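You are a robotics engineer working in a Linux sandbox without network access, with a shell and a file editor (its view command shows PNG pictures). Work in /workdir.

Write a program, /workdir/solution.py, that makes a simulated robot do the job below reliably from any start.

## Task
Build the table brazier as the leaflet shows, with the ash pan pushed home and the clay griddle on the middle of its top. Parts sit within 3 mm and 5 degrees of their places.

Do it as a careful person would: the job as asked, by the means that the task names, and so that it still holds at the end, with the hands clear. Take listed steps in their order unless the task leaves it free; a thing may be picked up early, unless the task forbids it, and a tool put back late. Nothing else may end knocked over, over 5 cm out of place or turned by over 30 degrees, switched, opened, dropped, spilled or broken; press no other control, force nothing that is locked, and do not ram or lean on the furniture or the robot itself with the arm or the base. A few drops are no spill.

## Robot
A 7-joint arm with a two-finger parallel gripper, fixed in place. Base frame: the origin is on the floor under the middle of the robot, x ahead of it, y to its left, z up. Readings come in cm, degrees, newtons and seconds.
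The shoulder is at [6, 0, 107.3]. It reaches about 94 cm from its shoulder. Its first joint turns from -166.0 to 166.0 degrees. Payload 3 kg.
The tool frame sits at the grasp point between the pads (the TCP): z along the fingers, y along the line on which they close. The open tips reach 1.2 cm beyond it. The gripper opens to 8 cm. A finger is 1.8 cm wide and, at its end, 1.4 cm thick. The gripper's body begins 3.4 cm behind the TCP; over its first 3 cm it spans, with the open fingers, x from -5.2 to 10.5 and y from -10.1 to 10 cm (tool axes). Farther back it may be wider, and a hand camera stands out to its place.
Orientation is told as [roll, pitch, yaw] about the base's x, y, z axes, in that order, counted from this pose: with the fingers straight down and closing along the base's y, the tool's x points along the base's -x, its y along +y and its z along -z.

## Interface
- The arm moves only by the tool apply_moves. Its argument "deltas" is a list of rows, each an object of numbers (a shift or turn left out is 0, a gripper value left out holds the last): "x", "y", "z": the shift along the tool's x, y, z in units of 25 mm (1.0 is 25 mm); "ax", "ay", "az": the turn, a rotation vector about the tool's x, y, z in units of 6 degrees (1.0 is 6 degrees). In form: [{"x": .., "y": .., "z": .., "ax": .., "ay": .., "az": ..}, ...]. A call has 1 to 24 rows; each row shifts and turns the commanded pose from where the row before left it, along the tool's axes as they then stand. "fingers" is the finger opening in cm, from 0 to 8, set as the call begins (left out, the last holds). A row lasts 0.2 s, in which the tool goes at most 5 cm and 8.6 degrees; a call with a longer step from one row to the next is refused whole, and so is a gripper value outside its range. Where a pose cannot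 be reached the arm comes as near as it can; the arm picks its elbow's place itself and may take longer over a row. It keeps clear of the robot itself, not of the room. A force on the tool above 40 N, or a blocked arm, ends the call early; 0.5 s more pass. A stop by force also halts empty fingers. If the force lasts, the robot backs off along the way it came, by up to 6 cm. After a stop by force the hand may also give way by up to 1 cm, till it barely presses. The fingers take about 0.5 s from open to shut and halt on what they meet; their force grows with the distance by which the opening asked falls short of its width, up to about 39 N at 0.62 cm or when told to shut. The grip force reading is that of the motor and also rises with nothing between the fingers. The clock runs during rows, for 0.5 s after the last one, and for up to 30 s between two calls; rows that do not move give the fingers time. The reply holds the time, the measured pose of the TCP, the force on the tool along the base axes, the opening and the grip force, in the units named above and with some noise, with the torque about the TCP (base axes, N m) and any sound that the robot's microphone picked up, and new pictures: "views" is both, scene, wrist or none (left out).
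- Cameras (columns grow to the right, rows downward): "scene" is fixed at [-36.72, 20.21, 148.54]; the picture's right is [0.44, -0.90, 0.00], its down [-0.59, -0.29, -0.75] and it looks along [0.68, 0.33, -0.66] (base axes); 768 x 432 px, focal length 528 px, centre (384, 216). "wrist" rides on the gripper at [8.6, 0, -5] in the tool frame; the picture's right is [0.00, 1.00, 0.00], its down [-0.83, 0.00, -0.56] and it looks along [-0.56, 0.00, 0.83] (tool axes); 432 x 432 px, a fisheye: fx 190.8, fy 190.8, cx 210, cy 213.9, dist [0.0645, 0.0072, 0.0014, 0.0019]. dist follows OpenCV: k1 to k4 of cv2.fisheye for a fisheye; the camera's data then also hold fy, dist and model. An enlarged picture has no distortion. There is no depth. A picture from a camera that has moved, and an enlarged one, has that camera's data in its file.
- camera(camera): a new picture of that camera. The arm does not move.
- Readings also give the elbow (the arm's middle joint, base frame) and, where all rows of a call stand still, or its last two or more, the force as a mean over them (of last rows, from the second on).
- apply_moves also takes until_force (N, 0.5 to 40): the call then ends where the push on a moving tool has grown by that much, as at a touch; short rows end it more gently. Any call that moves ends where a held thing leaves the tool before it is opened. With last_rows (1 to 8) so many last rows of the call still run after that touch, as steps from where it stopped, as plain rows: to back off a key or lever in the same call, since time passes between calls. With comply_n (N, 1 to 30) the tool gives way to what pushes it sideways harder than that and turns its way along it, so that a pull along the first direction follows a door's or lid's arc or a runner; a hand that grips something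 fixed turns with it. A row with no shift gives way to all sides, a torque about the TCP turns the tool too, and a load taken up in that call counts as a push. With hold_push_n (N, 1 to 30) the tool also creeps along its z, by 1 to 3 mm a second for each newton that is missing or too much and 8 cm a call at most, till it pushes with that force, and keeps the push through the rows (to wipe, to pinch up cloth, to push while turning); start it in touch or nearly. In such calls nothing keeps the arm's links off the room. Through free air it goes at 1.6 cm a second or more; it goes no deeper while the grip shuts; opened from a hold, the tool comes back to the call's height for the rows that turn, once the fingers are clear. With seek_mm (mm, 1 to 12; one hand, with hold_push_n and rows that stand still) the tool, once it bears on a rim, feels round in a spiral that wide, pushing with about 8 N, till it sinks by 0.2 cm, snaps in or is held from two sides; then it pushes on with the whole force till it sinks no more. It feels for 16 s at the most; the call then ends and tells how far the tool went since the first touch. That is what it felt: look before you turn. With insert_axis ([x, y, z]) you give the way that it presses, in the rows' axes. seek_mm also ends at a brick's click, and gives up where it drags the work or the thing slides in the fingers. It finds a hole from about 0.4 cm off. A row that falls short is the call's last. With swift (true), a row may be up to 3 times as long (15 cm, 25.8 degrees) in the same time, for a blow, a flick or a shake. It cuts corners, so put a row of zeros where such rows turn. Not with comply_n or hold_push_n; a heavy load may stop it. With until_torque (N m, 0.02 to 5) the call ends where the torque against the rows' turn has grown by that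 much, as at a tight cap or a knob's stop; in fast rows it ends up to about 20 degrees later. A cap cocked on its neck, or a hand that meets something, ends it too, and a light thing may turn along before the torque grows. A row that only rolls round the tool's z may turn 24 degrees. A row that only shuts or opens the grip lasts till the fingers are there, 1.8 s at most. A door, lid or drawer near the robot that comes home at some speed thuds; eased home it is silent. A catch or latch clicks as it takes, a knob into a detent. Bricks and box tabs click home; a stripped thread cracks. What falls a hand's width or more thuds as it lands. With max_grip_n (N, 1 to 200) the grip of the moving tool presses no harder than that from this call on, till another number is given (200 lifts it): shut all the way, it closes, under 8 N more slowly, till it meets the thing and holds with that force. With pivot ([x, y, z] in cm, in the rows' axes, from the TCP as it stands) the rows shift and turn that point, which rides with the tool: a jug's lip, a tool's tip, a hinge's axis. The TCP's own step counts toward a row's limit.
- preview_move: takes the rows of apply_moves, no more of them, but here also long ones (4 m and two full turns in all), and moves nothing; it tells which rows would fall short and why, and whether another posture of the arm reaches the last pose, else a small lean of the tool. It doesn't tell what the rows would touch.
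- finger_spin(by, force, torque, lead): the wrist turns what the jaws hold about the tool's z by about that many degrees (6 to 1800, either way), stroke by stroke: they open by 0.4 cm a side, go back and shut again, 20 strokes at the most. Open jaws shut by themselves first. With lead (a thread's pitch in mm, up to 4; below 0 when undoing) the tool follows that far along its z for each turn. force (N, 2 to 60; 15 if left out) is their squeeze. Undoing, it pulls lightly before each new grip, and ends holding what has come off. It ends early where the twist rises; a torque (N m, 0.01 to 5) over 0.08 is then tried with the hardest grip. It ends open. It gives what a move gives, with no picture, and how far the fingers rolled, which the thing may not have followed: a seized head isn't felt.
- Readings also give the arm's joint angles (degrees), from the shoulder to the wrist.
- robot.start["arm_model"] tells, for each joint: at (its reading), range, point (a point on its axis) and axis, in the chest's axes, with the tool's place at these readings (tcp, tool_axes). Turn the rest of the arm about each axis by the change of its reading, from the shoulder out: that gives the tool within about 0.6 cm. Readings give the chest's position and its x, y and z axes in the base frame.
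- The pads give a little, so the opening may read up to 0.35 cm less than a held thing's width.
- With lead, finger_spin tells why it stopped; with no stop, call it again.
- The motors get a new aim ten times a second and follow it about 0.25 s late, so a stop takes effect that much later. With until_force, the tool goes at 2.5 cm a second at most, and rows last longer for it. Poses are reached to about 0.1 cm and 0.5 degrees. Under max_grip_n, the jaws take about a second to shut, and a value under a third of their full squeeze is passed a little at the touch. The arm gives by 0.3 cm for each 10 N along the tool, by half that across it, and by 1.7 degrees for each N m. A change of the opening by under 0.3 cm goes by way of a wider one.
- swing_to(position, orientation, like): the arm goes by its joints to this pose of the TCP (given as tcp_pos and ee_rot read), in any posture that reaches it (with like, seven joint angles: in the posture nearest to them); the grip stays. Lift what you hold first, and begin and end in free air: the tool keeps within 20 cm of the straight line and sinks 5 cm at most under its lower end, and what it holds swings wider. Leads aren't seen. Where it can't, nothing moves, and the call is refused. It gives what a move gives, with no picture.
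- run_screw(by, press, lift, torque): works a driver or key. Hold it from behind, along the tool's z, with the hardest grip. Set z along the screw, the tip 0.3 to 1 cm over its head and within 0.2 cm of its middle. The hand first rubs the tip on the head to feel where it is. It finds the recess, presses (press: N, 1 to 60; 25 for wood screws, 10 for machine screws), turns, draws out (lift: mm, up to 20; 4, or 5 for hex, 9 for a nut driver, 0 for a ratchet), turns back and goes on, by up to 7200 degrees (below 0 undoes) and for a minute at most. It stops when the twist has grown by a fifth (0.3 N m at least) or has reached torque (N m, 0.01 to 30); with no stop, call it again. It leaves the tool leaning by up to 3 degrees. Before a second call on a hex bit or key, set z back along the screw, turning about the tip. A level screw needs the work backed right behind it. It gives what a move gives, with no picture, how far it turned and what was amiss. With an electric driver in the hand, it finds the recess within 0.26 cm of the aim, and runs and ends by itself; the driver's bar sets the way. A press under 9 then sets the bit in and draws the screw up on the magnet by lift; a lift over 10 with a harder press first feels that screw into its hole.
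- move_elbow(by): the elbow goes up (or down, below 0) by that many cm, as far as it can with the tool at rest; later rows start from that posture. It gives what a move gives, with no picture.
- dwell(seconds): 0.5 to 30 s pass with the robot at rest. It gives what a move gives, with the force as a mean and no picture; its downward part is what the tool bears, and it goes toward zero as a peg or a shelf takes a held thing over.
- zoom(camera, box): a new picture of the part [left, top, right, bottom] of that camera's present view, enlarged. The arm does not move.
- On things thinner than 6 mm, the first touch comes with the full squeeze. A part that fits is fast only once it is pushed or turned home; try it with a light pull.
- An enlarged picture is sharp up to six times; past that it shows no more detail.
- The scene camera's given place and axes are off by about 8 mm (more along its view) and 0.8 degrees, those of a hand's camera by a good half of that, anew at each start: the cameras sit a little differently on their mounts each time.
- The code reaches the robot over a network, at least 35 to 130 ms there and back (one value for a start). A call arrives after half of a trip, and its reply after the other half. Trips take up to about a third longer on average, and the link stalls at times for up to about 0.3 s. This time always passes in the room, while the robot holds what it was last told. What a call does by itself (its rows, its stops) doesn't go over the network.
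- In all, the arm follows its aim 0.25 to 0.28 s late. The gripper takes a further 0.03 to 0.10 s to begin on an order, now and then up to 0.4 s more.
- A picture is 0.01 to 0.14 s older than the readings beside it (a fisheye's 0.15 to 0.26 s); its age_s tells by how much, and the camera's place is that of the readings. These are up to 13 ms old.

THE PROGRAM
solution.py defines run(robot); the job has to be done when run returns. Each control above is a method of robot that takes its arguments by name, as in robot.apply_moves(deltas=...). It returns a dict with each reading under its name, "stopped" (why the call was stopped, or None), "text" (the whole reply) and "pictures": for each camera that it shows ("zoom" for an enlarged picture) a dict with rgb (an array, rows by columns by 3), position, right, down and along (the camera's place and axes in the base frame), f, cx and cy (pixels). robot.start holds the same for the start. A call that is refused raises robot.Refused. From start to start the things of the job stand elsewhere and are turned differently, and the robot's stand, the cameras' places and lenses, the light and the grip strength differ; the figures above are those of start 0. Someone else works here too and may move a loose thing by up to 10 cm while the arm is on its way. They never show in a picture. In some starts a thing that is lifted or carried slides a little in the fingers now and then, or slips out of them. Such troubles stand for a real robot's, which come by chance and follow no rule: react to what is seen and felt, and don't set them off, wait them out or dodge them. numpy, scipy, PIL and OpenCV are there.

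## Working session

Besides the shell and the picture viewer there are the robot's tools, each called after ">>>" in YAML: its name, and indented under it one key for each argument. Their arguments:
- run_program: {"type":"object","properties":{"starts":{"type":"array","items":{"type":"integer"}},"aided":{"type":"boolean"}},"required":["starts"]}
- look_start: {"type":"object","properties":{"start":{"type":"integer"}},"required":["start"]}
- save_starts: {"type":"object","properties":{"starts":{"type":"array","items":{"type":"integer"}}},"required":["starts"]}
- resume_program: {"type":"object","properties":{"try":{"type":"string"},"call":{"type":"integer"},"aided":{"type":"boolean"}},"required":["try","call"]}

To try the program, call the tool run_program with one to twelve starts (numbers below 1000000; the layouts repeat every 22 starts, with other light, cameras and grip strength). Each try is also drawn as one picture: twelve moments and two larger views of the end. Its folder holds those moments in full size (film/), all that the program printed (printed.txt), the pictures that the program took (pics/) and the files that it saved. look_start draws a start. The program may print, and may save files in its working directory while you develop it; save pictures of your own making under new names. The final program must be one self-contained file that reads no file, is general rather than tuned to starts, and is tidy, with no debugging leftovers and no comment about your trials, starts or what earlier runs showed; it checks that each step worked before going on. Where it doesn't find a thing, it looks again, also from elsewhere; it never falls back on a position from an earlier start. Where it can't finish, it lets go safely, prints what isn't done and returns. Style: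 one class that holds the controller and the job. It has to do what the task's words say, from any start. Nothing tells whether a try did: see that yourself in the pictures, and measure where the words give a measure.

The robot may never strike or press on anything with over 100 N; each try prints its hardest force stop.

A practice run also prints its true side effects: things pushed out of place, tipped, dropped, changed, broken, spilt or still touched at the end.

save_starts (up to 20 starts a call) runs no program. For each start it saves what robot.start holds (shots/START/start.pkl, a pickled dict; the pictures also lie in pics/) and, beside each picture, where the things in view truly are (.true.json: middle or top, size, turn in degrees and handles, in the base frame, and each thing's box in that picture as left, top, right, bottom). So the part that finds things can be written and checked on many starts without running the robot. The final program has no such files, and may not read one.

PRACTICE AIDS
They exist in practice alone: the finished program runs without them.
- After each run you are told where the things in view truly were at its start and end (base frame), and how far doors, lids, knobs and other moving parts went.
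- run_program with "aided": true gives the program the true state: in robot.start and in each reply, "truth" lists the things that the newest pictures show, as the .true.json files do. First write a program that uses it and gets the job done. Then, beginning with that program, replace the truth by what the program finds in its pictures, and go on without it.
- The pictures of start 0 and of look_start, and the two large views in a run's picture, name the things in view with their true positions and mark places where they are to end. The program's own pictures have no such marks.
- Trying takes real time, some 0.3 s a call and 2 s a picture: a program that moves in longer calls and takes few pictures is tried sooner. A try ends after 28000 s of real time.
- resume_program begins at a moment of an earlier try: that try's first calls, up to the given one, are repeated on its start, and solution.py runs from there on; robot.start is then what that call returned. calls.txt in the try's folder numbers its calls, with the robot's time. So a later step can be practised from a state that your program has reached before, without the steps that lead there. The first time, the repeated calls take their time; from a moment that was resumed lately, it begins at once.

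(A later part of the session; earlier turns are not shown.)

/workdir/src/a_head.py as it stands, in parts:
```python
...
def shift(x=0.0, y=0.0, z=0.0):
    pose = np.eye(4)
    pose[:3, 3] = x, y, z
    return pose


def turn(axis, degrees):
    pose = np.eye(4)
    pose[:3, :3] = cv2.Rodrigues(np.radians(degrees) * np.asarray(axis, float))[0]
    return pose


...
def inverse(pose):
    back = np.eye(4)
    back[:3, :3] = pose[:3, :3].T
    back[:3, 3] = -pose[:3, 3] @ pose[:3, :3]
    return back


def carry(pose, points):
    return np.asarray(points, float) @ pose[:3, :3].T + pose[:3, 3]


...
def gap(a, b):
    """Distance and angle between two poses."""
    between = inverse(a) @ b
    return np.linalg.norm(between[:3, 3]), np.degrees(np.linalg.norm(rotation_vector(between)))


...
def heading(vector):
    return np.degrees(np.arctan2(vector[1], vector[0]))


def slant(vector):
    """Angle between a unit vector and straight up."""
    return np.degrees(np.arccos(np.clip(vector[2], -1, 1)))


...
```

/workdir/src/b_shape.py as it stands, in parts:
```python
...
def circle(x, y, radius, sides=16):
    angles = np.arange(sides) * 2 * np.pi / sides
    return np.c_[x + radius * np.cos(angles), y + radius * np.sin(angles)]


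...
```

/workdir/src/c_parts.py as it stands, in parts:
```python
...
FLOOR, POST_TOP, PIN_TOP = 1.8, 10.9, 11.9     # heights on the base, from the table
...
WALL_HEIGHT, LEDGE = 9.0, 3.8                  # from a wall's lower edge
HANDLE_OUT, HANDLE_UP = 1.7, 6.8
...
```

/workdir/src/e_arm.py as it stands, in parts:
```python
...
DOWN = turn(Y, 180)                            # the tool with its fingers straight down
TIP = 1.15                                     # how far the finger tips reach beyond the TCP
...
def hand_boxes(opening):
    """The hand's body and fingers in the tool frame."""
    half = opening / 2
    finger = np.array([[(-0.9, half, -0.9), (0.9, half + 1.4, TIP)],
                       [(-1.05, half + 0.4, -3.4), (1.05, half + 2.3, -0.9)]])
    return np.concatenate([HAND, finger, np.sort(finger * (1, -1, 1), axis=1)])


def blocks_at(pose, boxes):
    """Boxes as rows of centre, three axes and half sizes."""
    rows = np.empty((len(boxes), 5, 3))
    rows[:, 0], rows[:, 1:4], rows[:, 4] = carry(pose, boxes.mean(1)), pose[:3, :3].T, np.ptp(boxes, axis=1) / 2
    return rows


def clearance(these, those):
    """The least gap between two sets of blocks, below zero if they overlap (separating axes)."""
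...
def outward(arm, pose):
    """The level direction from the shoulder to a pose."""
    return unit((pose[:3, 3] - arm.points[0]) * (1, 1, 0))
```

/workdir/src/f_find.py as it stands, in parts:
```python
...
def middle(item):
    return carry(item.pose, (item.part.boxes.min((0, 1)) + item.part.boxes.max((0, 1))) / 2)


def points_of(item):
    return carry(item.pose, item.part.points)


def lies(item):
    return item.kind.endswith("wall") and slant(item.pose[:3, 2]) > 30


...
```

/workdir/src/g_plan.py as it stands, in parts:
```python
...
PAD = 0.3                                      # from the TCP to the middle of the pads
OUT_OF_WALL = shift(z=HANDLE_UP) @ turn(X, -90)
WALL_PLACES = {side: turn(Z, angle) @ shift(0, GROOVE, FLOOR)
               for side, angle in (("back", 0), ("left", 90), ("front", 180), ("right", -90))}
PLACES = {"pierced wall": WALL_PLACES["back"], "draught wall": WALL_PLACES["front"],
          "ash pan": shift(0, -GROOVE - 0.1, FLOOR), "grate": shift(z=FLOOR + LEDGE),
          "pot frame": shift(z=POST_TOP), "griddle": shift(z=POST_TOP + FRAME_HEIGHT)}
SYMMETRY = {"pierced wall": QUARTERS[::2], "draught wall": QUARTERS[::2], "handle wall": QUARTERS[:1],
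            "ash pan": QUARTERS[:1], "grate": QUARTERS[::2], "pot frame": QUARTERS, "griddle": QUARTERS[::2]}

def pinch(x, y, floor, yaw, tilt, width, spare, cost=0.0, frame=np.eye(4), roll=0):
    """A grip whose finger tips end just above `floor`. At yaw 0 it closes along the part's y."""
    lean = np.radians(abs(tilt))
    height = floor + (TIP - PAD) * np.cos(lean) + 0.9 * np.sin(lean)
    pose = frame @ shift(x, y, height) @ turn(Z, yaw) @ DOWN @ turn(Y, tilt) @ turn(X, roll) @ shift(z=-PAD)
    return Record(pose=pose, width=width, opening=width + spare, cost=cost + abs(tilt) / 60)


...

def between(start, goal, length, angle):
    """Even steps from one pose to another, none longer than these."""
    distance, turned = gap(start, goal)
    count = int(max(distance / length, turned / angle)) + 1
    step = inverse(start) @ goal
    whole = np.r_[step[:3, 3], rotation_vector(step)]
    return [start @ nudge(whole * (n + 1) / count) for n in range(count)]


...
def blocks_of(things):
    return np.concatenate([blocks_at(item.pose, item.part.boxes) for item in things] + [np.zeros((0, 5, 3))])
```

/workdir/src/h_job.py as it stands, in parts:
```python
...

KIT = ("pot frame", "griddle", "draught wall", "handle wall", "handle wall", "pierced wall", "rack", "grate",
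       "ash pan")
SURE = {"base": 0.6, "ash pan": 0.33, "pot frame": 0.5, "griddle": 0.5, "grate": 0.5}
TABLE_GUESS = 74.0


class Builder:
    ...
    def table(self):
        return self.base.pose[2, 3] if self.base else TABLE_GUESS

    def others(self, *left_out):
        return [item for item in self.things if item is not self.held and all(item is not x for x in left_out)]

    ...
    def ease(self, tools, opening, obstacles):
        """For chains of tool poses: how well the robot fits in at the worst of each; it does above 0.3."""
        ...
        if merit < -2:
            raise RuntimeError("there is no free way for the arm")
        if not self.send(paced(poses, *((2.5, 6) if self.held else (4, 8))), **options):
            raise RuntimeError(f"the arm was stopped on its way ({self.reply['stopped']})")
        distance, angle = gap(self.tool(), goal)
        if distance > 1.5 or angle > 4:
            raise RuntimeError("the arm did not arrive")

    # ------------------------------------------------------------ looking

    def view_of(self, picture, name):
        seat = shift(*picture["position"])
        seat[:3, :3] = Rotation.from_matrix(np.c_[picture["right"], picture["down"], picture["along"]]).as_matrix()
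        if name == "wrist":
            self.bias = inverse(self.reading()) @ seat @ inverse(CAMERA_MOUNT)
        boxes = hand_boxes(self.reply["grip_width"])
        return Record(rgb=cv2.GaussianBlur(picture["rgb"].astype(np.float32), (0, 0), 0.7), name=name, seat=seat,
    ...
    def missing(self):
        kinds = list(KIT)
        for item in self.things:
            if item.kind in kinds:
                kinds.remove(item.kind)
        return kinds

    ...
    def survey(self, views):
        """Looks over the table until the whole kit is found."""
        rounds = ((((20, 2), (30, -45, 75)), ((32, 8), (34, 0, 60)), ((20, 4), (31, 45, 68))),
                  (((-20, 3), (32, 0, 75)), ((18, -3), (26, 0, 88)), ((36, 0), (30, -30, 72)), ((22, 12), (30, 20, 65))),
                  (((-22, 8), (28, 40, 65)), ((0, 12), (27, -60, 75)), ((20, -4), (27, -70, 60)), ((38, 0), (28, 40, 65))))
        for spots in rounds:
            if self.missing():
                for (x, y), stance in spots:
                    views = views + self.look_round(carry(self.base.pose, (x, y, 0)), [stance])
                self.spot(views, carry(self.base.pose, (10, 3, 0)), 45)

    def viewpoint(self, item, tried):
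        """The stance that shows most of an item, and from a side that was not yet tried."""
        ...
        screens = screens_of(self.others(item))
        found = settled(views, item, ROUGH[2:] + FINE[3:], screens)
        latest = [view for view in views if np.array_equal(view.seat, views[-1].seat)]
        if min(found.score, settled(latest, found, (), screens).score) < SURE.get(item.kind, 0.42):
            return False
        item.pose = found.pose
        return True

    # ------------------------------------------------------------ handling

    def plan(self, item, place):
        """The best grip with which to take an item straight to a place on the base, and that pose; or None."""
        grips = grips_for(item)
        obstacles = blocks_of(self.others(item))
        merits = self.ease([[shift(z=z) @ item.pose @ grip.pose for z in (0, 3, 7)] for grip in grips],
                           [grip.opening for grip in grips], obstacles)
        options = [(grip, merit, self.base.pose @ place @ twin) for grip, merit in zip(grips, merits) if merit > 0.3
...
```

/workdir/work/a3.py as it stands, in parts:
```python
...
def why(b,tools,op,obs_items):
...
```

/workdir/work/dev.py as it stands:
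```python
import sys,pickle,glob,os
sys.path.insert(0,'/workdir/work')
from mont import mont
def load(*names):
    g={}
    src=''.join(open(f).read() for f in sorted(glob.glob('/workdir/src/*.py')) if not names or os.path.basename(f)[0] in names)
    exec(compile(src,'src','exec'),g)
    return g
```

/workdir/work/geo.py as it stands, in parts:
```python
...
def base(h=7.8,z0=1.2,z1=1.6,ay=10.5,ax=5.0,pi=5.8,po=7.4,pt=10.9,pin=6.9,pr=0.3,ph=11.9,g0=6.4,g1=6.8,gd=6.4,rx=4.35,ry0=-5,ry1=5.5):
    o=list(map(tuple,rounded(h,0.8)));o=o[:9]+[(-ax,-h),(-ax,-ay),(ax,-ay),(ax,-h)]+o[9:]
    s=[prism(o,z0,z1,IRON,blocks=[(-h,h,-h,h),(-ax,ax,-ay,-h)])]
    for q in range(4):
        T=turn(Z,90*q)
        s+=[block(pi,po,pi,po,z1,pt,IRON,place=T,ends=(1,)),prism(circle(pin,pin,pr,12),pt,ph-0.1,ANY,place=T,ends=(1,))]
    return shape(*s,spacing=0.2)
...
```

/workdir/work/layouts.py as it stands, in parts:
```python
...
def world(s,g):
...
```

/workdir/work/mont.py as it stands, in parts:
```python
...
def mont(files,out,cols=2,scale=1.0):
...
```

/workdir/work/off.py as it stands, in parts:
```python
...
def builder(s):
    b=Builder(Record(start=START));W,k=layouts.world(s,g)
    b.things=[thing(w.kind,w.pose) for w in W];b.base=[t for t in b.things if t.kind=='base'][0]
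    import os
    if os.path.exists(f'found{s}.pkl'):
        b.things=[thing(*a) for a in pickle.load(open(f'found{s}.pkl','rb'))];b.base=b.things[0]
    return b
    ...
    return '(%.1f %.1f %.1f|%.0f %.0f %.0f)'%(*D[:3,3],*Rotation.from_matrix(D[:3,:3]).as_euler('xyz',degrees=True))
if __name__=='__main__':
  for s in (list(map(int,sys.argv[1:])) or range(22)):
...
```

```bash
cd /workdir/runs/020* && cat log.txt | cut -c1-150
```

```text
   #21 t31.6 apply14 {} (-0.05 6.55 21.99 | -0.1 -0.3 -0.1) F [0.3, -0.1, 0.4] T [0.0, 0.01, -0.01] w 7.99 0.0 q [57, 16, 17, 115, -7, 50, 78]  
zero  0.00  0.00  0.00 | -0.06 -0.04 -0.01 | -0.1 -0.3  0.1 | tip -0.02 -0.06 [56.6, 16.4, 17.3, 115.0, -6.7, 49.6, 77.6]
zero  0.00  0.00  0.00 | -0.06 -0.04 -0.01 | -0.1 -0.3  0.1 | tip -0.02 -0.06 [56.6, 16.4, 17.3, 115.0, -6.7, 49.6, 77.6]
tiny  0.00  0.01  0.00 | -0.06 -0.05 -0.01 | -0.1 -0.3  0.1 | tip -0.02 -0.07 [56.6, 16.4, 17.3, 115.0, -6.7, 49.6, 77.6]
tiny  0.00  0.01  0.00 | -0.04 -0.08  0.09 | -0.1 -0.3  0.1 | tip  0.00 -0.10 [56.6, 16.3, 17.3, 115.0, -6.6, 49.7, 77.6]
tiny  0.00  0.01  0.00 | -0.04 -0.10 -0.03 | -0.1 -0.3  0.1 | tip  0.00 -0.12 [56.6, 16.4, 17.3, 115.0, -6.7, 49.6, 77.6]
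tiny  0.00  0.01  0.00 | -0.05 -0.11 -0.02 | -0.1 -0.3  0.1 | tip -0.01 -0.13 [56.6, 16.4, 17.3, 115.0, -6.7, 49.6, 77.6]
y  0.00  0.05  0.00 | -0.05 -0.16 -0.02 | -0.1 -0.3  0.1 | tip -0.01 -0.18 [56.6, 16.4, 17.3, 115.0, -6.7, 49.6, 77.6]
y  0.00  0.05  0.00 | -0.17 -0.13 -0.02 | -0.1 -0.3  0.1 | tip -0.13 -0.15 [56.7, 16.4, 17.3, 114.9, -6.7, 49.6, 77.8]
y  0.00  0.05  0.00 | -0.17 -0.18 -0.02 | -0.1 -0.3  0.1 | tip -0.13 -0.20 [56.7, 16.4, 17.3, 114.9, -6.7, 49.6, 77.8]
y  0.00  0.05  0.00 | -0.09 -0.11 -0.00 | -0.1 -0.3  0.1 | tip -0.05 -0.13 [56.7, 16.6, 17.3, 114.6, -6.8, 49.7, 77.8]
y  0.00 -0.05  0.00 | -0.07 -0.04  0.10 | -0.1 -0.3  0.1 | tip -0.03 -0.06 [56.7, 16.5, 17.3, 114.6, -6.7, 49.8, 77.8]
y  0.00 -0.05  0.00 | -0.06  0.01  0.09 | -0.1 -0.3  0.1 | tip -0.02 -0.01 [56.7, 16.6, 17.3, 114.6, -6.7, 49.8, 77.8]
y  0.00 -0.05  0.00 | -0.08 -0.06  0.08 | -0.1 -0.3  0.1 | tip -0.04 -0.08 [56.7, 16.4, 17.3, 114.8, -6.7, 49.7, 77.7]
y  0.00 -0.05  0.00 | -0.08 -0.01  0.08 | -0.1 -0.3  0.1 | tip -0.04 -0.03 [56.7, 16.4, 17.3, 114.8, -6.7, 49.8, 77.7]
down  0.00  0.00 -0.30 | -0.06 -0.00  0.05 | -0.1 -0.3  0.1 | tip -0.02 -0.02 [56.7, 16.7, 17.2, 114.9, -6.8, 49.3, 77.8]
down  0.00  0.00 -0.30 | -0.05 -0.00  0.03 | -0.1 -0.3  0.1 | tip -0.01 -0.02 [56.7, 17.0, 17.2, 115.0, -7.0, 49.0, 77.9]
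down  0.00  0.00 -1.00 | -0.08 -0.08 -0.02 | -0.1 -0.3  0.1 | tip -0.04 -0.10 [56.8, 17.8, 17.0, 115.6, -7.4, 47.6, 78.1]
up  0.00  0.00  1.60 | -0.11 -0.08 -0.02 | -0.1 -0.3  0.1 | tip -0.07 -0.10 [56.6, 16.4, 17.4, 115.0, -6.7, 49.6, 77.7]
down  0.00  0.00 -0.30 | -0.01 -0.06 -0.05 | -0.1 -0.3  0.1 | tip  0.03 -0.08 [56.6, 16.7, 17.3, 115.0, -6.9, 49.2, 77.7]
down  0.00  0.00 -0.30 | -0.00 -0.05 -0.06 | -0.1 -0.3  0.1 | tip  0.04 -0.07 [56.6, 17.1, 17.2, 115.1, -7.0, 48.8, 77.8]
down  0.00  0.00 -1.00 | -0.09 -0.05 -0.00 | -0.1 -0.3  0.1 | tip -0.05 -0.07 [56.8, 17.8, 17.1, 115.5, -7.4, 47.7, 78.2]
up  0.00  0.00  1.60 | -0.13 -0.01 -0.00 | -0.1 -0.3  0.1 | tip -0.09 -0.03 [56.6, 16.5, 17.4, 114.8, -6.8, 49.6, 77.8]
down  0.00  0.00 -0.30 | -0.12 -0.00  0.01 | -0.1 -0.3  0.1 | tip -0.08 -0.02 [56.6, 16.7, 17.4, 114.9, -6.9, 49.3, 77.9]
down  0.00  0.00 -0.30 | -0.03  0.01 -0.02 | -0.1 -0.3  0.1 | tip  0.01 -0.01 [56.6, 17.1, 17.3, 114.9, -7.1, 48.9, 77.9]
down  0.00  0.00 -1.00 | -0.13 -0.01 -0.10 | -0.1 -0.3  0.1 | tip -0.09 -0.03 [56.8, 18.0, 17.2, 115.4, -7.5, 47.6, 78.3]
up  0.00  0.00  1.60 | -0.05 -0.06 -0.01 | -0.1 -0.3  0.1 | tip -0.01 -0.08 [56.5, 16.4, 17.5, 114.9, -6.8, 49.6, 77.7]
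downf  0.00  0.00 -1.00 | -0.09 -0.06 -0.04 | -0.1 -0.3  0.1 | tip -0.05 -0.08 [56.6, 17.3, 17.3, 115.3, -7.2, 48.3, 78.0]
up  0.00  0.00  1.00 | -0.04 -0.06 -0.04 | -0.1 -0.3  0.1 | tip  0.00 -0.08 [56.4, 16.5, 17.5, 114.9, -6.8, 49.6, 77.7]
downf  0.00  0.00 -1.00 | -0.11 -0.04 -0.04 | -0.1 -0.3  0.1 | tip -0.07 -0.06 [56.6, 17.3, 17.4, 115.3, -7.2, 48.4, 78.1]
up  0.00  0.00  1.00 | -0.13 -0.09 -0.00 | -0.1 -0.3  0.1 | tip -0.09 -0.11 [56.4, 16.4, 17.6, 115.0, -6.8, 49.6, 77.8]
downf  0.00  0.00 -1.00 | -0.13 -0.05 -0.01 | -0.1 -0.3  0.1 | tip -0.09 -0.07 [56.5, 17.3, 17.4, 115.3, -7.2, 48.4, 78.1]
up  0.00  0.00  1.00 | -0.07 -0.03  0.04 | -0.1 -0.3  0.1 | tip -0.03 -0.05 [56.4, 16.4, 17.6, 114.9, -6.8, 49.7, 77.7]
zero  0.00  0.00  0.00 | -0.07 -0.04  0.03 | -0.1 -0.3  0.1 | tip -0.03 -0.06 [56.4, 16.4, 17.6, 114.9, -6.8, 49.7, 77.8]
zero  0.00  0.00  0.00 | -0.08 -0.03  0.03 | -0.1 -0.3  0.1 | tip -0.04 -0.05 [56.4, 16.4, 17.6, 114.9, -6.8, 49.7, 77.8]
zero  0.00  0.00  0.00 | -0.08 -0.03  0.03 | -0.1 -0.3  0.1 | tip -0.04 -0.05 [56.4, 16.4, 17.6, 114.9, -6.8, 49.7, 77.8]
```

```bash
cd /workdir && python3 - <<'E'
s=open('src/h_job.py').read()
a=s.index('    # ------------------------------------------------------------ looking');b=s.index('    # ------------------------------------------------------------ handling')
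open('src/h_move.py','w').write(s[:a])
open('src/i_look.py','w').write(s[a:b])
open('src/k_handle.py','w').write(s[b:])
import os;os.remove('src/h_job.py')

s=open('src/g_plan.py').read()
a=s.index('def pinch(');b=s.index('def between(')
s=s[:a]+'''def pinch(x, y, floor, yaw, tilt, width, spare, cost=0.0, frame=np.eye(4)):
    """A grip whose finger tips end just above `floor`. At yaw 0 it closes along the part's y."""
    lean = np.radians(abs(tilt))
    height = floor + (TIP - PAD) * np.cos(lean) + 0.9 * np.sin(lean)
    pose = frame @ shift(x, y, height) @ turn(Z, yaw) @ DOWN @ turn(Y, tilt) @ shift(z=-PAD)
    return Record(pose=pose, carried=pose, width=width, opening=width + spare, cost=cost + abs(tilt) / 60)


def by_the_handle(yaw, tilt):
    """A grip on the ends of a lying wall's handle. Lifted, the wall swings down till it meets the finger tips."""
    grip = pinch(0, 0, 0, yaw, tilt, 5.4, 1.4)
    tips = OUT_OF_WALL @ shift(z=max(0.55, 0.27 + 0.9 * np.sin(np.radians(abs(tilt))))) @ turn(Z, yaw) @ DOWN
    grip.pose, grip.carried = (tips @ turn(Y, angle) @ shift(z=-TIP) for angle in (tilt, -SWING * np.sign(yaw)))
    return grip


def grips_for(item):
    """The ways to hold a part as it rests."""
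    if lies(item):
        return [by_the_handle(yaw, tilt) for yaw in (90, -90) for tilt in range(-32, 33, 8)]
    if item.kind.endswith("wall"):
        return [pinch(0, 0, HANDLE_UP + 0.55, yaw, tilt, 0.2, 1.5) for yaw in (0, 180) for tilt in range(-30, 31, 10)]
    if item.kind == "ash pan":
        return [pinch(0, -1.6, 0.45, yaw, tilt, 1.3, 2.0) for yaw in (90, -90) for tilt in range(-42, 43, 7)]
    if item.kind == "grate":
        return [pinch(0, 0, 1.5, yaw, tilt, 2.6 if yaw % 180 else 0.96, 2.0, 0.2 * (yaw % 180 > 0))
                for yaw in (0, 90, 180, 270) for tilt in (0, -5, 5, -15, 15, -25, 25, -35, 35, -45, 45)]
    if item.kind == "pot frame":
        return [pinch(6.5, 0, 0.5, yaw, tilt, 2.36, 1.8, frame=quarter)
                for quarter in QUARTERS for yaw in (90, -90) for tilt in (-15, 0, 15)]
    return [pinch(7.68, 0, 1.45, yaw, tilt, 0.85, 1.8, frame=half)
            for half in QUARTERS[::2] for yaw in (90, -90) for tilt in (-15, 0, 15)]


def presses_for(item, away):
    """Tool poses in which the shut fingers bear on a part, to slide it. `away` points from the robot."""
    if item.kind == "handle wall":
        spots = [carry(item.pose, (0, HANDLE_OUT, HANDLE_UP)) + 0.2 * Z]
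    elif item.kind == "grate":
        spots = [carry(item.pose, 3 * Z), carry(item.pose, 0.4 * Z) - 4.8 * away]
    else:
        spots = [np.r_[middle(item)[:2], points_of(item)[:, 2].max()]]
    return [pinch(0, 0, 0, yaw, tilt, 0, 0, cost, shift(*spot) @ turn(Z, heading(away)))
            for cost, spot in enumerate(spots) for yaw in range(0, 360, 20) for tilt in (0, -15, 15, -30, 30, -45, 45)
            if abs(tilt) < 20 or yaw % 180 in (0, 20, 160)]


def way_home(kind, goal):
    """The poses through which a part comes to its place, from a start in free air."""
    if kind == "ash pan":
        return [goal @ shift(0, -y, 0.3) for y in (12.8, 9, PAN_SHORT)]
    return [shift(z=z * (ENTRIES[kind] + 1.2)) @ goal for z in (1, 0.5, 0)]


'''+s[b:]
s=s.replace('''OUT_OF_WALL =''','''SWING = 30                                     # the hand's angle to the normal of a wall that hangs by its handle
PAN_SHORT = 5.5                                # how far from home the pan is put down, to be pushed
OUT_OF_WALL =''')
s=s.replace('''SYMMETRY =''','''ENTRIES = {"pierced wall": POST_TOP - FLOOR, "draught wall": POST_TOP - FLOOR, "handle wall": POST_TOP - FLOOR,
           "grate": PIN_TOP - FLOOR - LEDGE, "pot frame": PIN_TOP - POST_TOP, "griddle": 0.0}
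SYMMETRY =''')
open('src/g_plan.py','w').write(s)

open('src/j_plan.py','w').write('''    # ------------------------------------------------------------ planning

    def holds(self, item, poses, grips):
        """For each pose of an item and each grip, how well the hand comes to it from above."""
        chains = [[shift(z=z) @ pose @ grip.pose for z in (0, 3, 6)] for pose in poses for grip in grips]
        merits = self.ease(chains, [grip.opening for grip in grips] * len(poses), blocks_of(self.others(item)))
        return merits.reshape(len(poses), len(grips))

    def fittings(self, item, places):
        """The grips in which an item can be brought to one of these places, each with its place and merit."""
        grips = [Record(**vars(grip), place=place @ twin)
                 for grip in grips_for(item) for place in places for twin in SYMMETRY[item.kind]]
        chains = [[pose @ grip.carried for pose in way_home(item.kind, self.base.pose @ grip.place)] for grip in grips]
        for grip, merit in zip(grips, self.ease(chains, [grip.opening for grip in grips], blocks_of(self.others(item)))):
            grip.merit = merit
        return [grip for grip in grips if grip.merit > ENOUGH]

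    def best_grip(self, item, grips):
        """The best of these grips among those that reach the item where it is, or None."""
        ranked = [(min(merit, grip.merit) + (merit + grip.merit) / 10 - grip.cost
                   - gap(item.pose, self.base.pose @ grip.place)[1] / 900, grip)
                  for grip, merit in zip(grips, self.holds(item, [item.pose], grips)[0]) if merit > ENOUGH]
        return max(ranked, key=lambda option: option[0])[1] if ranked else None

    def free(self, item, poses, margin):
        """Those of the poses in which an item rests on the table, clear of all else."""
        obstacles, centre = blocks_of(self.others(item)), carry(inverse(item.pose), middle(item))
        return [pose for pose in poses
                if cv2.pointPolygonTest(self.ground, tuple(carry(pose, centre)[:2]), True) > 3
                and clearance(blocks_at(pose, item.part.boxes), obstacles) > margin]

    def slide_for(self, item, grips):
        """The shortest slide that brings an item within reach of one of the grips: a press and a shift, or None."""
        presses = presses_for(item, outward(self.arm, item.pose))
        merits = self.holds(item, [np.eye(4)], presses)[0]
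        presses = [press for press, merit in zip(presses, merits) if merit > ENOUGH]
        margin = min(0.8, clearance(blocks_of([item]), blocks_of(self.others(item)))) - 0.2
        ways, best = [self.base.pose[:3, :3] @ turn(Z, angle)[:3, 0] for angle in range(0, 360, 15)], None
        for length in np.arange(2, 27, 2) if presses else ():
            ways = [way for way in ways if self.free(item, [shift(*length * way) @ item.pose], margin)]
            if not ways or best and best[0] > 1 - length / 40:
                break
            merits = self.holds(item, [shift(*length * way) @ item.pose for way in ways], grips).max(1)
            for n in np.argsort(-merits)[:3]:
                merit = min(merits[n], 1) - length / 40
                if merits[n] > ENOUGH and (best is None or merit > best[0]):
                    chains = [[shift(*part * length * ways[n]) @ press.pose for part in (1, 0.75, 0.5, 0.25, 0)]
                              for press in presses]
                    eases = self.ease(chains, 0, blocks_of(self.others(item)))
                    if eases.max() > ENOUGH:
                        chosen = np.argmax(np.where(eases > ENOUGH, eases - [press.cost / 2 for press in presses], -9))
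                        best = merit, presses[chosen].pose, length * ways[n]
        return best and best[1:]

    def stopover_for(self, item, grips):
        """A grip and a pose at which to put an item down, so that one of these grips reaches it; or None."""
        firsts = grips_for(item)
        firsts = [grip for grip, merit in zip(firsts, self.holds(item, [item.pose], firsts)[0]) if merit > ENOUGH]
        centre = np.r_[middle(item)[:2], self.table()]
        level = turn(Z, -heading(item.pose[:3, 0])) @ shift(*-centre) @ item.pose
        poses = self.free(item, [self.base.pose @ shift(x, y) @ turn(Z, yaw) @ level for x in range(-40, 51, 3)
                                 for y in range(-20, 31, 3) for yaw in range(0, 360, 30)] if firsts else [], 1.2)
        poses.sort(key=lambda pose: np.linalg.norm(pose[:2, 3] - item.pose[:2, 3]) + gap(pose, item.pose)[1] / 20)
        best = None
        for batch in (poses[n:n + 30] for n in range(0, len(poses), 30)):
            for pose, later in zip(batch, self.holds(item, batch, grips).max(1)):
                if later > (best[0] if best else ENOUGH):
                    merits = self.holds(item, [pose], firsts)[0]
                    n = np.argmax(np.minimum(merits, 1) - [grip.cost / 2 for grip in firsts] - 9 * (merits < ENOUGH))
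                    if min(later, merits[n]) > (best[0] if best else ENOUGH):
                        best = min(later, merits[n]), firsts[n], pose
            if best and best[0] > 0.8:
                break
        return best and best[1:]

''')
s=open('src/h_move.py').read()
s=s.replace('TABLE_GUESS = 74.0\n','TABLE_GUESS = 74.0\nENOUGH = 0.3                                   # the least merit of a pose that the arm is sent to\n')
open('src/h_move.py','w').write(s)
s=open('src/i_look.py').read()
s=s.replace('''                self.spot(views, carry(self.base.pose, (10, 3, 0)), 45)
''','''                self.spot(views, carry(self.base.pose, (10, 3, 0)), 45)
        self.ground = footprint(self.things)
''')
open('src/i_look.py','w').write(s)
open('src/g_plan.py','a').write('''

def footprint(things):
    """The outline round all these things: the part of the table that is known to be there."""
    return cv2.convexHull(np.concatenate([points_of(item)[:, :2] for item in things]).astype(np.float32))
''')
E
cd work && cat > off2.py <<'E'
from off import *
def full(s):
    b=builder(s)
    W,k=layouts.world(s,g)
    for kind in b.missing(): 
        print('  (no %s)'%kind)
    b.ground=footprint(b.things);return b
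def solve(b,it,places,o):
    for n in range(4):
        G=b.fittings(it,places)
        if not G: o.append('NOFIT');return None
        gr=b.best_grip(it,G)
        if gr: o.append('ok%.1f/%.1f'%(b.holds(it,[it.pose],[gr])[0,0],gr.merit));return gr.place
        p=b.slide_for(it,G)
        if p: it.pose=shift(*p[1])@it.pose;o.append('slide%s t%.0f'%((b.base.pose[:3,:3].T@p[1])[:2].round(),slant(-p[0][:3,2])));continue
        p=b.stopover_for(it,G)
        if p: it.pose=p[1];o.append('stop(%.0f %.0f|%.0f)'%(*carry(inverse(b.base.pose),middle(it))[:2],heading((inverse(b.base.pose)@it.pose)[:3,0])));continue
        p=b.slide_for(it,grips_for(it))
        if p: it.pose=shift(*p[1])@it.pose;o.append('slide2%s t%.0f'%((b.base.pose[:3,:3].T@p[1])[:2].round(),slant(-p[0][:3,2])));continue
        o.append('FAIL');return None
if __name__=='__main__':
  for s in (list(map(int,sys.argv[1:])) or range(22)):
    b=full(s);o=[];t0=time.time()
    def put(it,place): it.pose=b.base.pose@place;it.placed=True
    for t in b.things:
        if t.kind=='pierced wall': put(t,PLACES[t.kind])
    H=[t for t in b.things if t.kind=='handle wall'];sides={k:WALL_PLACES[k] for k in('right','left')}
    for t in H:
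        if not lies(t): put(t,sides.pop(list(sides)[0]))
    H=[t for t in H if lies(t)]
    H.sort(key=lambda t:b.best_grip(t,b.fittings(t,[WALL_PLACES['left']])) is None)
    for t in H:
        o.append('| wall');solve(b,t,[WALL_PLACES['left']],o);put(t,sides.pop(list(sides)[0]))
    for kind in('draught wall','ash pan','grate'):
        for t in b.things:
            if t.kind==kind:
                if kind!='draught wall': o.append('| '+kind);solve(b,t,[PLACES[kind]],o)
                put(t,PLACES[kind])
    print(s,' '.join(o),'%.0fs'%(time.time()-t0),flush=True)
E
export OMP_NUM_THREADS=1 OPENBLAS_NUM_THREADS=1; (python3 off2.py 0 1 2 3 4 5 6 7 8 9 10 > o1.txt 2>&1 & python3 off2.py 11 12 13 14 15 16 17 18 19 20 21 > o2.txt 2>&1; wait); cat o1.txt o2.txt
```

```text
0 | wall ok0.3/1.0 | ash pan ok1.5/1.5 | grate slide[-3. -5.] t15 ok1.5/0.3 2s
1 | wall slide[2. 1.] t0 ok1.1/1.0 | ash pan ok1.5/1.4 | grate slide[-1. -1.] t30 ok1.3/0.3 2s
2 | wall slide[2. 1.] t15 ok1.5/1.0 | ash pan slide[-1. -4.] t0 ok0.3/0.9 | grate slide[-1. -1.] t30 ok1.2/0.3 2s
3 | wall slide[1. 2.] t0 ok1.2/1.0 | ash pan ok1.5/0.8 | grate ok1.5/0.3 1s
4 | wall ok1.5/1.0 | wall slide[1. 1.] t15 ok0.4/1.0 | ash pan ok1.5/0.6 | grate ok1.5/0.8 1s
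5 | wall ok1.3/1.0 | ash pan ok1.5/0.9 | grate ok1.5/0.3 0s
6 | wall ok1.5/1.0 | wall ok1.3/1.0 | ash pan ok1.5/1.4 | grate slide[-5. -3.] t45 ok1.5/0.3 2s
7 | wall ok0.4/1.0 | ash pan ok1.5/0.9 | grate ok0.7/0.7 0s
8 | wall ok0.3/1.0 | wall ok1.5/1.0 | ash pan ok1.5/0.9 | grate slide[-2. -3.] t30 ok1.5/0.3 1s
9 | wall ok1.2/1.0 | ash pan ok1.5/0.8 | grate ok1.4/0.3 0s
10 | wall ok1.1/1.0 | ash pan ok1.5/0.5 | grate slide[-0. -6.] t15 ok1.5/0.3 1s
11 | wall ok1.0/1.0 | ash pan slide[-2. -3.] t0 ok1.5/0.8 | grate slide[-3. -2.] t30 ok1.5/0.3 2s
12 | wall ok0.7/1.0 | ash pan ok1.5/0.6 | grate ok1.0/0.8 0s
13 | ash pan ok1.5/1.2 | grate ok1.5/0.8 0s
14 | wall ok0.3/1.0 | ash pan ok0.3/0.9 | grate ok1.3/0.8 0s
15 | wall ok1.5/1.0 | ash pan ok1.5/0.9 | grate slide[-0. -6.] t15 ok1.5/0.3 1s
16 | wall ok0.6/1.0 | ash pan ok1.5/0.9 | grate ok1.5/0.3 0s
17 | wall slide[1. 2.] t15 ok1.4/1.0 | ash pan ok1.5/1.2 | grate slide[-2. -6.] t15 ok1.0/0.3 2s
18 | wall slide2[ 8. -0.] t15 slide2[ 2. -1.] t15 slide[-18.   0.] t15 ok0.6/1.0 | ash pan ok1.5/1.5 | grate slide[-2. -1.] t15 ok1.1/0.3 3s
19 | wall ok1.5/1.0 | ash pan ok1.5/0.5 | grate ok1.5/0.8 0s
20 | wall ok1.2/1.0 | wall FAIL | ash pan ok1.5/1.2 | grate slide[ 3. -3.] t15 ok1.5/0.3 3s
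21 | wall FAIL | ash pan ok1.5/1.5 | grate ok1.3/0.3 1s
```

```bash
cd /workdir/work && cat > a5.py <<'E'
from off2 import *
from a3 import why
from collections import Counter
def topdown(b,extra=(),k=8):
    B=b.base.pose
    im=np.full((int(55*k),int(85*k),3),255,np.uint8)
    def px(P): P=carry(inverse(B),P);return np.c_[(P[:,0]+35)*k,(34-P[:,1])*k].astype(np.int32)
    def draw(bl,c):
        for r in bl:
            C=np.array([r[0]+(np.array(sg)*r[4])@r[1:4] for sg in product((-1,1),repeat=3)])
            cv2.polylines(im,[cv2.convexHull(px(C))],True,c,1)
    for w in b.things: draw(blocks_of([w]),(255,0,0) if w.kind=='handle wall' else (0,0,0))
    for bl in extra: draw(bl,(0,0,255))
    cv2.polylines(im,[px(np.c_[b.ground[:,0],np.full(len(b.ground),74)])],True,(0,200,200),1)
    for r in(70,78): 
        c=px(np.array([[6,0,74.]]))[0];cv2.circle(im,tuple(map(int,c)),int(r*k),(0,160,0),1)
    return im
if __name__=='__main__':
  ims=[]
  for s in (20,21,18,0):
    b=full(s)
    for stage in('none','pierced','right'):
        for t in b.things:
            if t.kind=='pierced wall' and stage=='pierced': t.pose=b.base.pose@PLACES[t.kind]
            if t.kind=='handle wall' and not lies(t) and stage=='right': t.pose=b.base.pose@WALL_PLACES['right']
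        for w in [t for t in b.things if lies(t)]:
            P=presses_for(w,outward(b.arm,w.pose))
            print(s,stage,Counter(why(b,[shift(z=z)@p.pose for z in(0,3,6)],0,b.others(w)) for p in P).most_common(4),' '.join(why(b,[shift(z=z)@w.pose@p.pose for z in(0,3,6)],6.8,b.others(w)) for p in grips_for(w)))
    ims.append(topdown(b))
  mont(ims,'m1.png',2)
E
python3 a5.py
```

```text
20 none [('bas', 44), ('OK', 13), ('q4', 12), ('q6', 6)] q6 q6 bas bas bas OK OK OK OK lea lea OK OK bas bas bas q6 q6
20 none [('OK', 62), ('pie', 7), ('q6', 6), ('q7', 3)] pie pie pie OK OK OK OK OK OK tab OK OK OK OK OK OK OK OK
20 pierced [('bas', 44), ('pie', 12), ('q4', 12), ('q6', 6)] q6 q6 bas bas bas pie pie pie pie lea lea pie pie bas bas bas q6 q6
20 pierced [('OK', 69), ('q6', 6), ('q7', 3)] OK OK OK OK OK OK OK OK OK tab OK OK OK OK OK OK OK OK
20 right [('bas', 44), ('pie', 12), ('q4', 12), ('q6', 6)] q6 q6 bas bas bas pie pie pie pie lea lea pie pie bas bas bas q6 q6
20 right [('OK', 69), ('q6', 6), ('q7', 3)] OK OK OK OK OK OK OK OK OK tab OK OK OK OK OK OK OK OK
21 none [('bas', 57), ('q4', 10), ('q6', 4), ('OK', 3)] q7 tab bas bas bas bas bas OK bas bas bas bas bas bas bas bas bas bas
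21 pierced [('bas', 57), ('q4', 10), ('q6', 4), ('q2', 2)] q7 tab bas bas bas bas bas pie bas bas bas bas bas bas bas bas bas bas
21 right [('bas', 57), ('q4', 10), ('q6', 4), ('q2', 2)] q7 tab bas bas bas bas bas pie bas bas bas bas bas bas bas bas bas bas
18 none [('lea', 25), ('q4', 20), ('bas', 13), ('OK', 7)] q2 q2 q4 q4 q4 q7 q7 q7 bas bas OK OK lea q4 q4 q4 q2 q2
18 pierced [('lea', 25), ('q4', 20), ('bas', 13), ('pie', 6)] q2 q2 q4 q4 q4 q7 q7 q7 bas bas pie pie lea q4 q4 q4 q2 q2
18 right [('lea', 25), ('q4', 20), ('bas', 13), ('pie', 6)] q2 q2 q4 q4 q4 q7 q7 q7 bas bas pie pie lea q4 q4 q4 q2 q2
0 none [('bas', 43), ('OK', 14), ('q4', 8), ('q6', 4)] q7 tab bas bas bas bas bas bas OK OK bas bas bas bas bas bas bas bas
0 pierced [('bas', 43), ('OK', 13), ('q4', 8), ('q6', 4)] q7 tab bas bas bas bas bas bas OK OK bas bas bas bas bas bas bas bas
0 right [('bas', 43), ('OK', 12), ('q4', 8), ('q6', 4)] q7 tab bas bas bas bas bas bas OK OK bas bas bas bas bas bas bas bas
```

View /workdir/work/m1.png

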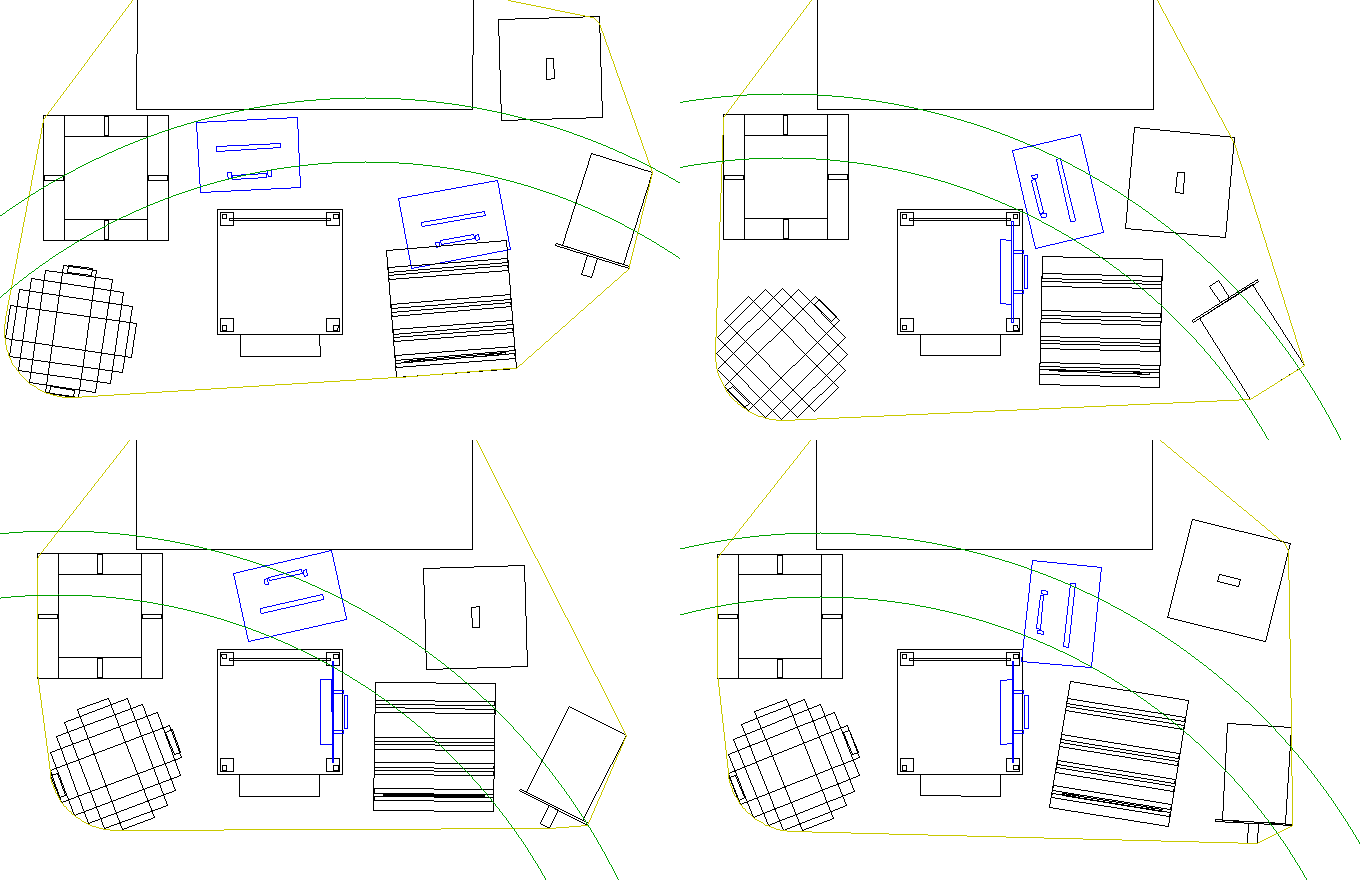

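```bash
cd /workdir && python3 - <<'E'
s=open('src/g_plan.py').read()
a=s.index('def presses_for(');b=s.index('def way_home(')
s=s[:a]+'''def presses_for(item, away):
    """Tool poses in which the shut fingers bear on a part, to slide it. `away` points from the robot."""
    if item.kind == "handle wall":
        spots = [(carry(item.pose, (0, HANDLE_OUT, HANDLE_UP)) + 0.2 * Z, None)]
        spots += [(carry(item.pose, (x, 0.1, z)), item.pose[:3, 1]) for x, z in ((0, 4.2), (-3.6, 4.8), (3.6, 4.8))]
    elif item.kind == "grate":
        spots = [(carry(item.pose, 3 * Z), None), (carry(item.pose, 0.4 * Z) - 4.8 * away, Z)]
    else:
        spots = [(np.r_[middle(item)[:2], points_of(item)[:, 2].max()], Z)]
    corners = np.array([(x, y, TIP) for x in (-0.9, 0.9) for y in (-1.4, 1.4)])
    presses = []
    for (number, (spot, normal)), yaw, (tilt, roll) in product(enumerate(spots), range(0, 360, 20), LEANS):
        pose = turn(Z, heading(away) + yaw) @ DOWN @ turn(Y, tilt) @ turn(X, roll)
        tips = carry(pose, corners)
        depth = tips @ (Z if normal is None else normal)
        pose[:3, 3] = spot - tips[depth < depth.min() + 0.05].mean(0)
        if clearance(blocks_at(shift(z=0.5) @ pose, hand_boxes(0)), blocks_of([item])) > 0.3:
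            presses.append(Record(pose=pose, opening=0, cost=0.3 * min(number, 1) + (abs(tilt) + 2 * abs(roll)) / 90))
    return presses


'''+s[b:]
s=s.replace('OUT_OF_WALL =','LEANS = [(tilt, 0) for tilt in range(-45, 46, 15)] + [(0, -15), (0, 15)]\nOUT_OF_WALL =')
open('src/g_plan.py','w').write(s)
s=open('src/j_plan.py').read()
a=s.index('    def slide_for(');b=s.index('    def stopover_for(')
s=s[:a]+'''    def slide_for(self, item, grips, need):
        """The shortest slide that brings an item within reach of one of the grips: a press and a shift, or None."""
        obstacles = blocks_of(self.others(item))
        presses = presses_for(item, outward(self.arm, item.pose))
        for press, merit in zip(presses, self.holds(item, [np.eye(4)], presses)[0]):
            press.merit = min(merit, 1) - press.cost if merit > need else -9
        presses = sorted((press for press in presses if press.merit > -9), key=lambda press: -press.merit)[:80]
        margin = min(0.8, clearance(blocks_of([item]), obstacles)) - 0.2
        ways, best = [self.base.pose[:3, :3] @ turn(Z, angle)[:3, 0] for angle in range(0, 360, 15)], (-9, None)
        for length in np.arange(2, 27, 2) if presses else ():
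            ways = [way for way in ways if self.free(item, [shift(*length * way) @ item.pose], margin)]
            if not ways or best[0] > 1.2 - length / 20:
                break
            poses = [shift(*length * way) @ item.pose for way in ways]
            merits = np.minimum(self.holds(item, poses, grips), 1.2).max(1)
            for n in np.argsort(-merits)[:4]:
                if merits[n] > need and merits[n] - length / 20 > best[0]:
                    chains = [[shift(*part * length * ways[n]) @ press.pose for part in (1, 0.66, 0.33)] for press in presses]
                    usable = np.flatnonzero(self.ease(chains, 0, obstacles) > need)
                    if len(usable):
                        best = merits[n] - length / 20, (presses[usable[0]].pose, length * ways[n])
        return best[1]

'''+s[b:]
s=s.replace('def best_grip(self, item, grips):','def best_grip(self, item, grips, need):').replace('grips)[0]) if merit > ENOUGH]\n        return max(ranked','grips)[0]) if merit > need]\n        return max(ranked')
s=s.replace('def fittings(self, item, places):','def fittings(self, item, places, need):').replace('if grip.merit > ENOUGH]','if grip.merit > need]')
open('src/j_plan.py','w').write(s)
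s=open('work/off2.py').read()
a=s.index('def solve');b=s.index("if __name__")
s=s[:a]+'''def solve(b,it,places,o):
    for n in range(4):
      for need in (.7,.3):
        G=b.fittings(it,places,need)
        if not G: continue
        gr=b.best_grip(it,G,need)
        if gr: o.append('ok%.1f/%.1f'%(b.holds(it,[it.pose],[gr])[0,0],gr.merit));return gr.place
        p=b.slide_for(it,G,need) if it.kind!='ash pan' else None
        if p: it.pose=shift(*p[1])@it.pose;o.append('slide%s t%.0f'%((b.base.pose[:3,:3].T@p[1])[:2].round(),slant(-p[0][:3,2])));break
      else:
        p=b.stopover_for(it,G)
        if p: it.pose=p[1];o.append('stop(%.0f %.0f|%.0f)'%(*carry(inverse(b.base.pose),middle(it))[:2],heading((inverse(b.base.pose)@it.pose)[:3,0])));continue
        o.append('FAIL');return None
'''+s[b:].replace("b.best_grip(t,b.fittings(t,[WALL_PLACES['left']]))","b.best_grip(t,b.fittings(t,[WALL_PLACES['left']],.7),.7)")
open('work/off2.py','w').write(s)
E
cd work; export OMP_NUM_THREADS=1 OPENBLAS_NUM_THREADS=1; (python3 off2.py 0 1 2 3 4 5 6 7 8 9 10 > o1.txt 2>&1 & python3 off2.py 11 12 13 14 15 16 17 18 19 20 21 > o2.txt 2>&1; wait); cat o1.txt o2.txt
```

```text
0 | wall slide[ 2. -1.] t15 ok1.4/1.0 | ash pan ok1.5/1.5 | grate slide[-6. -6.] t15 ok0.8/0.7 2s
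1 | wall slide[2. 1.] t0 ok1.1/1.0 | ash pan ok1.5/1.4 | grate slide[-6. -2.] t30 ok0.7/0.8 3s
2 | wall slide[2. 0.] t0 ok1.4/1.0 | ash pan stop(35 -11|-150) ok1.5/1.2 | grate slide[-0. -6.] t30 ok1.3/0.7 4s
3 | wall slide[1. 2.] t0 ok1.2/1.0 | ash pan ok1.5/0.8 | grate slide[-1. -1.] t15 ok0.9/0.7 3s
4 | wall ok1.5/1.0 | wall slide[1. 1.] t15 ok0.4/1.0 | ash pan ok1.5/0.6 | grate ok1.5/0.8 3s
5 | wall ok1.3/1.0 | ash pan ok1.5/0.9 | grate slide[-1. -1.] t15 ok1.5/0.7 2s
6 | wall ok1.5/1.0 | wall ok1.3/1.0 | ash pan ok1.5/1.4 | grate slide[-6. -6.] t30 ok1.3/0.7 2s
7 | wall slide[2. 0.] t0 ok1.4/1.0 | ash pan ok1.5/0.9 | grate slide[-2.  0.] t15 ok0.7/0.8 3s
8 | wall slide[ 1. -1.] t15 ok1.1/1.0 | wall ok1.5/1.0 | ash pan ok1.5/0.9 | grate slide[-3. -5.] t30 ok1.4/0.7 3s
9 | wall ok1.2/1.0 | ash pan ok1.5/0.8 | grate slide[-1. -1.] t15 ok1.1/0.7 2s
10 | wall ok1.1/1.0 | ash pan ok1.5/0.5 | grate slide[-2. -8.] t30 ok1.0/0.7 2s
11 | wall ok1.0/1.0 | ash pan stop(35 -11|-150) ok1.5/1.4 | grate slide[-4. -4.] t30 ok1.4/0.7 3s
12 | wall ok0.7/1.0 | ash pan ok1.5/0.6 | grate ok1.0/0.8 1s
13 | ash pan ok1.5/1.2 | grate ok1.5/0.8 0s
14 | wall slide[-2.  1.] t0 ok0.7/1.0 | ash pan ok0.3/0.9 | grate ok1.3/0.8 1s
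15 | wall ok1.5/1.0 | ash pan ok1.5/0.9 | grate slide[-2. -8.] t15 ok1.5/0.7 2s
16 | wall slide[2. 1.] t0 ok1.5/1.0 | ash pan ok1.5/0.9 | grate slide[-1. -1.] t15 ok1.5/0.7 3s
17 | wall slide[1. 2.] t0 ok1.4/1.0 | ash pan ok1.5/1.2 | grate slide[-2. -8.] t15 ok0.9/0.7 2s
18 | wall FAIL | ash pan ok1.5/1.5 | grate slide[-2. -1.] t30 slide[-4.  0.] t15 ok1.2/0.7 5s
19 | wall ok1.5/1.0 | ash pan ok1.5/0.5 | grate ok1.5/0.8 1s
20 | wall ok1.2/1.0 | wall FAIL | ash pan ok1.5/1.2 | grate slide[-2. -6.] t30 ok1.4/0.8 4s
21 | wall slide[1. 2.] t30 ok1.0/1.0 | ash pan ok1.5/1.5 | grate slide[-3. -2.] t15 ok1.0/0.8 3s
```

```bash
cd /workdir/work && cat > a6.py <<'E'
from a5 import *
for s in (20,18,4,14):
    b=full(s)
    for t in b.things:
        if t.kind=='pierced wall': t.pose=b.base.pose@PLACES[t.kind]
    L=sorted([t for t in b.things if lies(t)],key=lambda t:carry(inverse(b.base.pose),middle(t))[0]);w=L[0]
    for t in b.things:
        if t.kind=='handle wall' and t is not w: t.pose=b.base.pose@WALL_PLACES['right']
    P=presses_for(w,outward(b.arm,w.pose));m=b.holds(w,[np.eye(4)],P)[0]
    print(s,len(P),np.sort(m)[-8:].round(1),'own gap %.1f'%clearance(blocks_of([w]),blocks_of(b.others(w))))
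    G=b.fittings(w,[WALL_PLACES['left']],.3);print('  fittings',len(G))
    for y in (1,0,-1,-2):
        poses=[shift(*b.base.pose[:3,:3]@(x,y,0))@w.pose for x in range(-12,25,2)]
        print('  y',y,' '.join('%4.1f'%v if b.free(w,[p],.3) else '   x' for p,v in zip(poses,b.holds(w,poses,G).max(1).clip(-.9))))
E
python3 a6.py
```

```text
20 412 [0.  0.1 0.2 0.2 0.2 0.3 0.3 0.5] own gap 1.8
  fittings 9
  y 1    x    x    x    x    x -0.1 -0.1 -0.1 -0.1 -0.1 -0.1 -0.1 -0.1  1.5  1.5  1.5  1.5  1.5  1.5
  y 0    x    x    x    x    x -0.1 -0.1 -0.1 -0.1 -0.1 -0.1 -0.1 -0.1  1.4  1.5  1.5  1.5  1.5  1.5
  y -1    x    x    x    x    x -0.1 -0.1 -0.1 -0.1 -0.1 -0.1 -0.1 -0.1  1.2  1.5  1.5  1.5  1.5  1.5
  y -2    x    x    x    x    x -0.1 -0.1 -0.1 -0.1 -0.1 -0.1 -0.1 -0.1  1.0  1.3  1.5  1.5  1.5  1.5
18 413 [-0.1 -0.1 -0.1 -0.1 -0.1  0.   0.1  0.2] own gap 0.4
  fittings 9
  y 1    x    x    x    x    x    x    x    x    x    x    x    x    x    x    x    x    x    x    x
  y 0    x    x  0.2  0.2  0.2  0.2 -0.1  0.1  0.0 -0.1 -0.1 -0.1    x    x    x    x    x    x    x
  y -1    x    x  0.3  0.1 -0.1 -0.1 -0.1  0.2  0.0 -0.1 -0.1 -0.1    x    x    x    x    x    x    x
  y -2    x    x  0.3    x    x    x    x    x    x    x    x    x    x    x    x    x    x    x    x
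4 413 [0.6 0.6 0.6 0.7 1.  1.1 1.2 1.5] own gap 0.3
  fittings 9
  y 1  0.4  0.0 -0.1 -0.1  0.4  0.4  0.4  0.3 -0.0 -0.1 -0.0  0.2  0.1    x    x    x    x    x    x
  y 0    x    x    x  0.0  0.1  0.0  0.0    x    x  0.1  0.1  0.2  0.1    x    x    x    x    x    x
  y -1    x    x    x    x    x    x    x    x    x    x  0.2  0.2  0.9    x    x    x    x    x    x
  y -2    x    x    x    x    x    x    x    x    x    x  0.2  0.3  1.0    x    x    x    x    x    x
14 409 [0.9 0.9 1.2 1.2 1.5 1.5 1.5 1.5] own gap 1.0
  fittings 9
  y 1  0.3  0.3  0.3  0.3  0.3  0.3  0.3  0.3  0.3  0.3    x    x    x    x    x    x    x    x    x
  y 0  0.3  0.5  0.5  0.5  0.6  0.3  0.3  0.3  0.5  0.4    x    x    x    x    x    x    x    x    x
  y -1  0.4  0.4  0.4  0.4  0.4  0.4  0.4  0.4  0.4  0.4    x    x    x    x    x    x    x    x    x
  y -2    x    x    x    x    x    x    x    x    x    x    x    x    x    x    x    x    x    x    x
```

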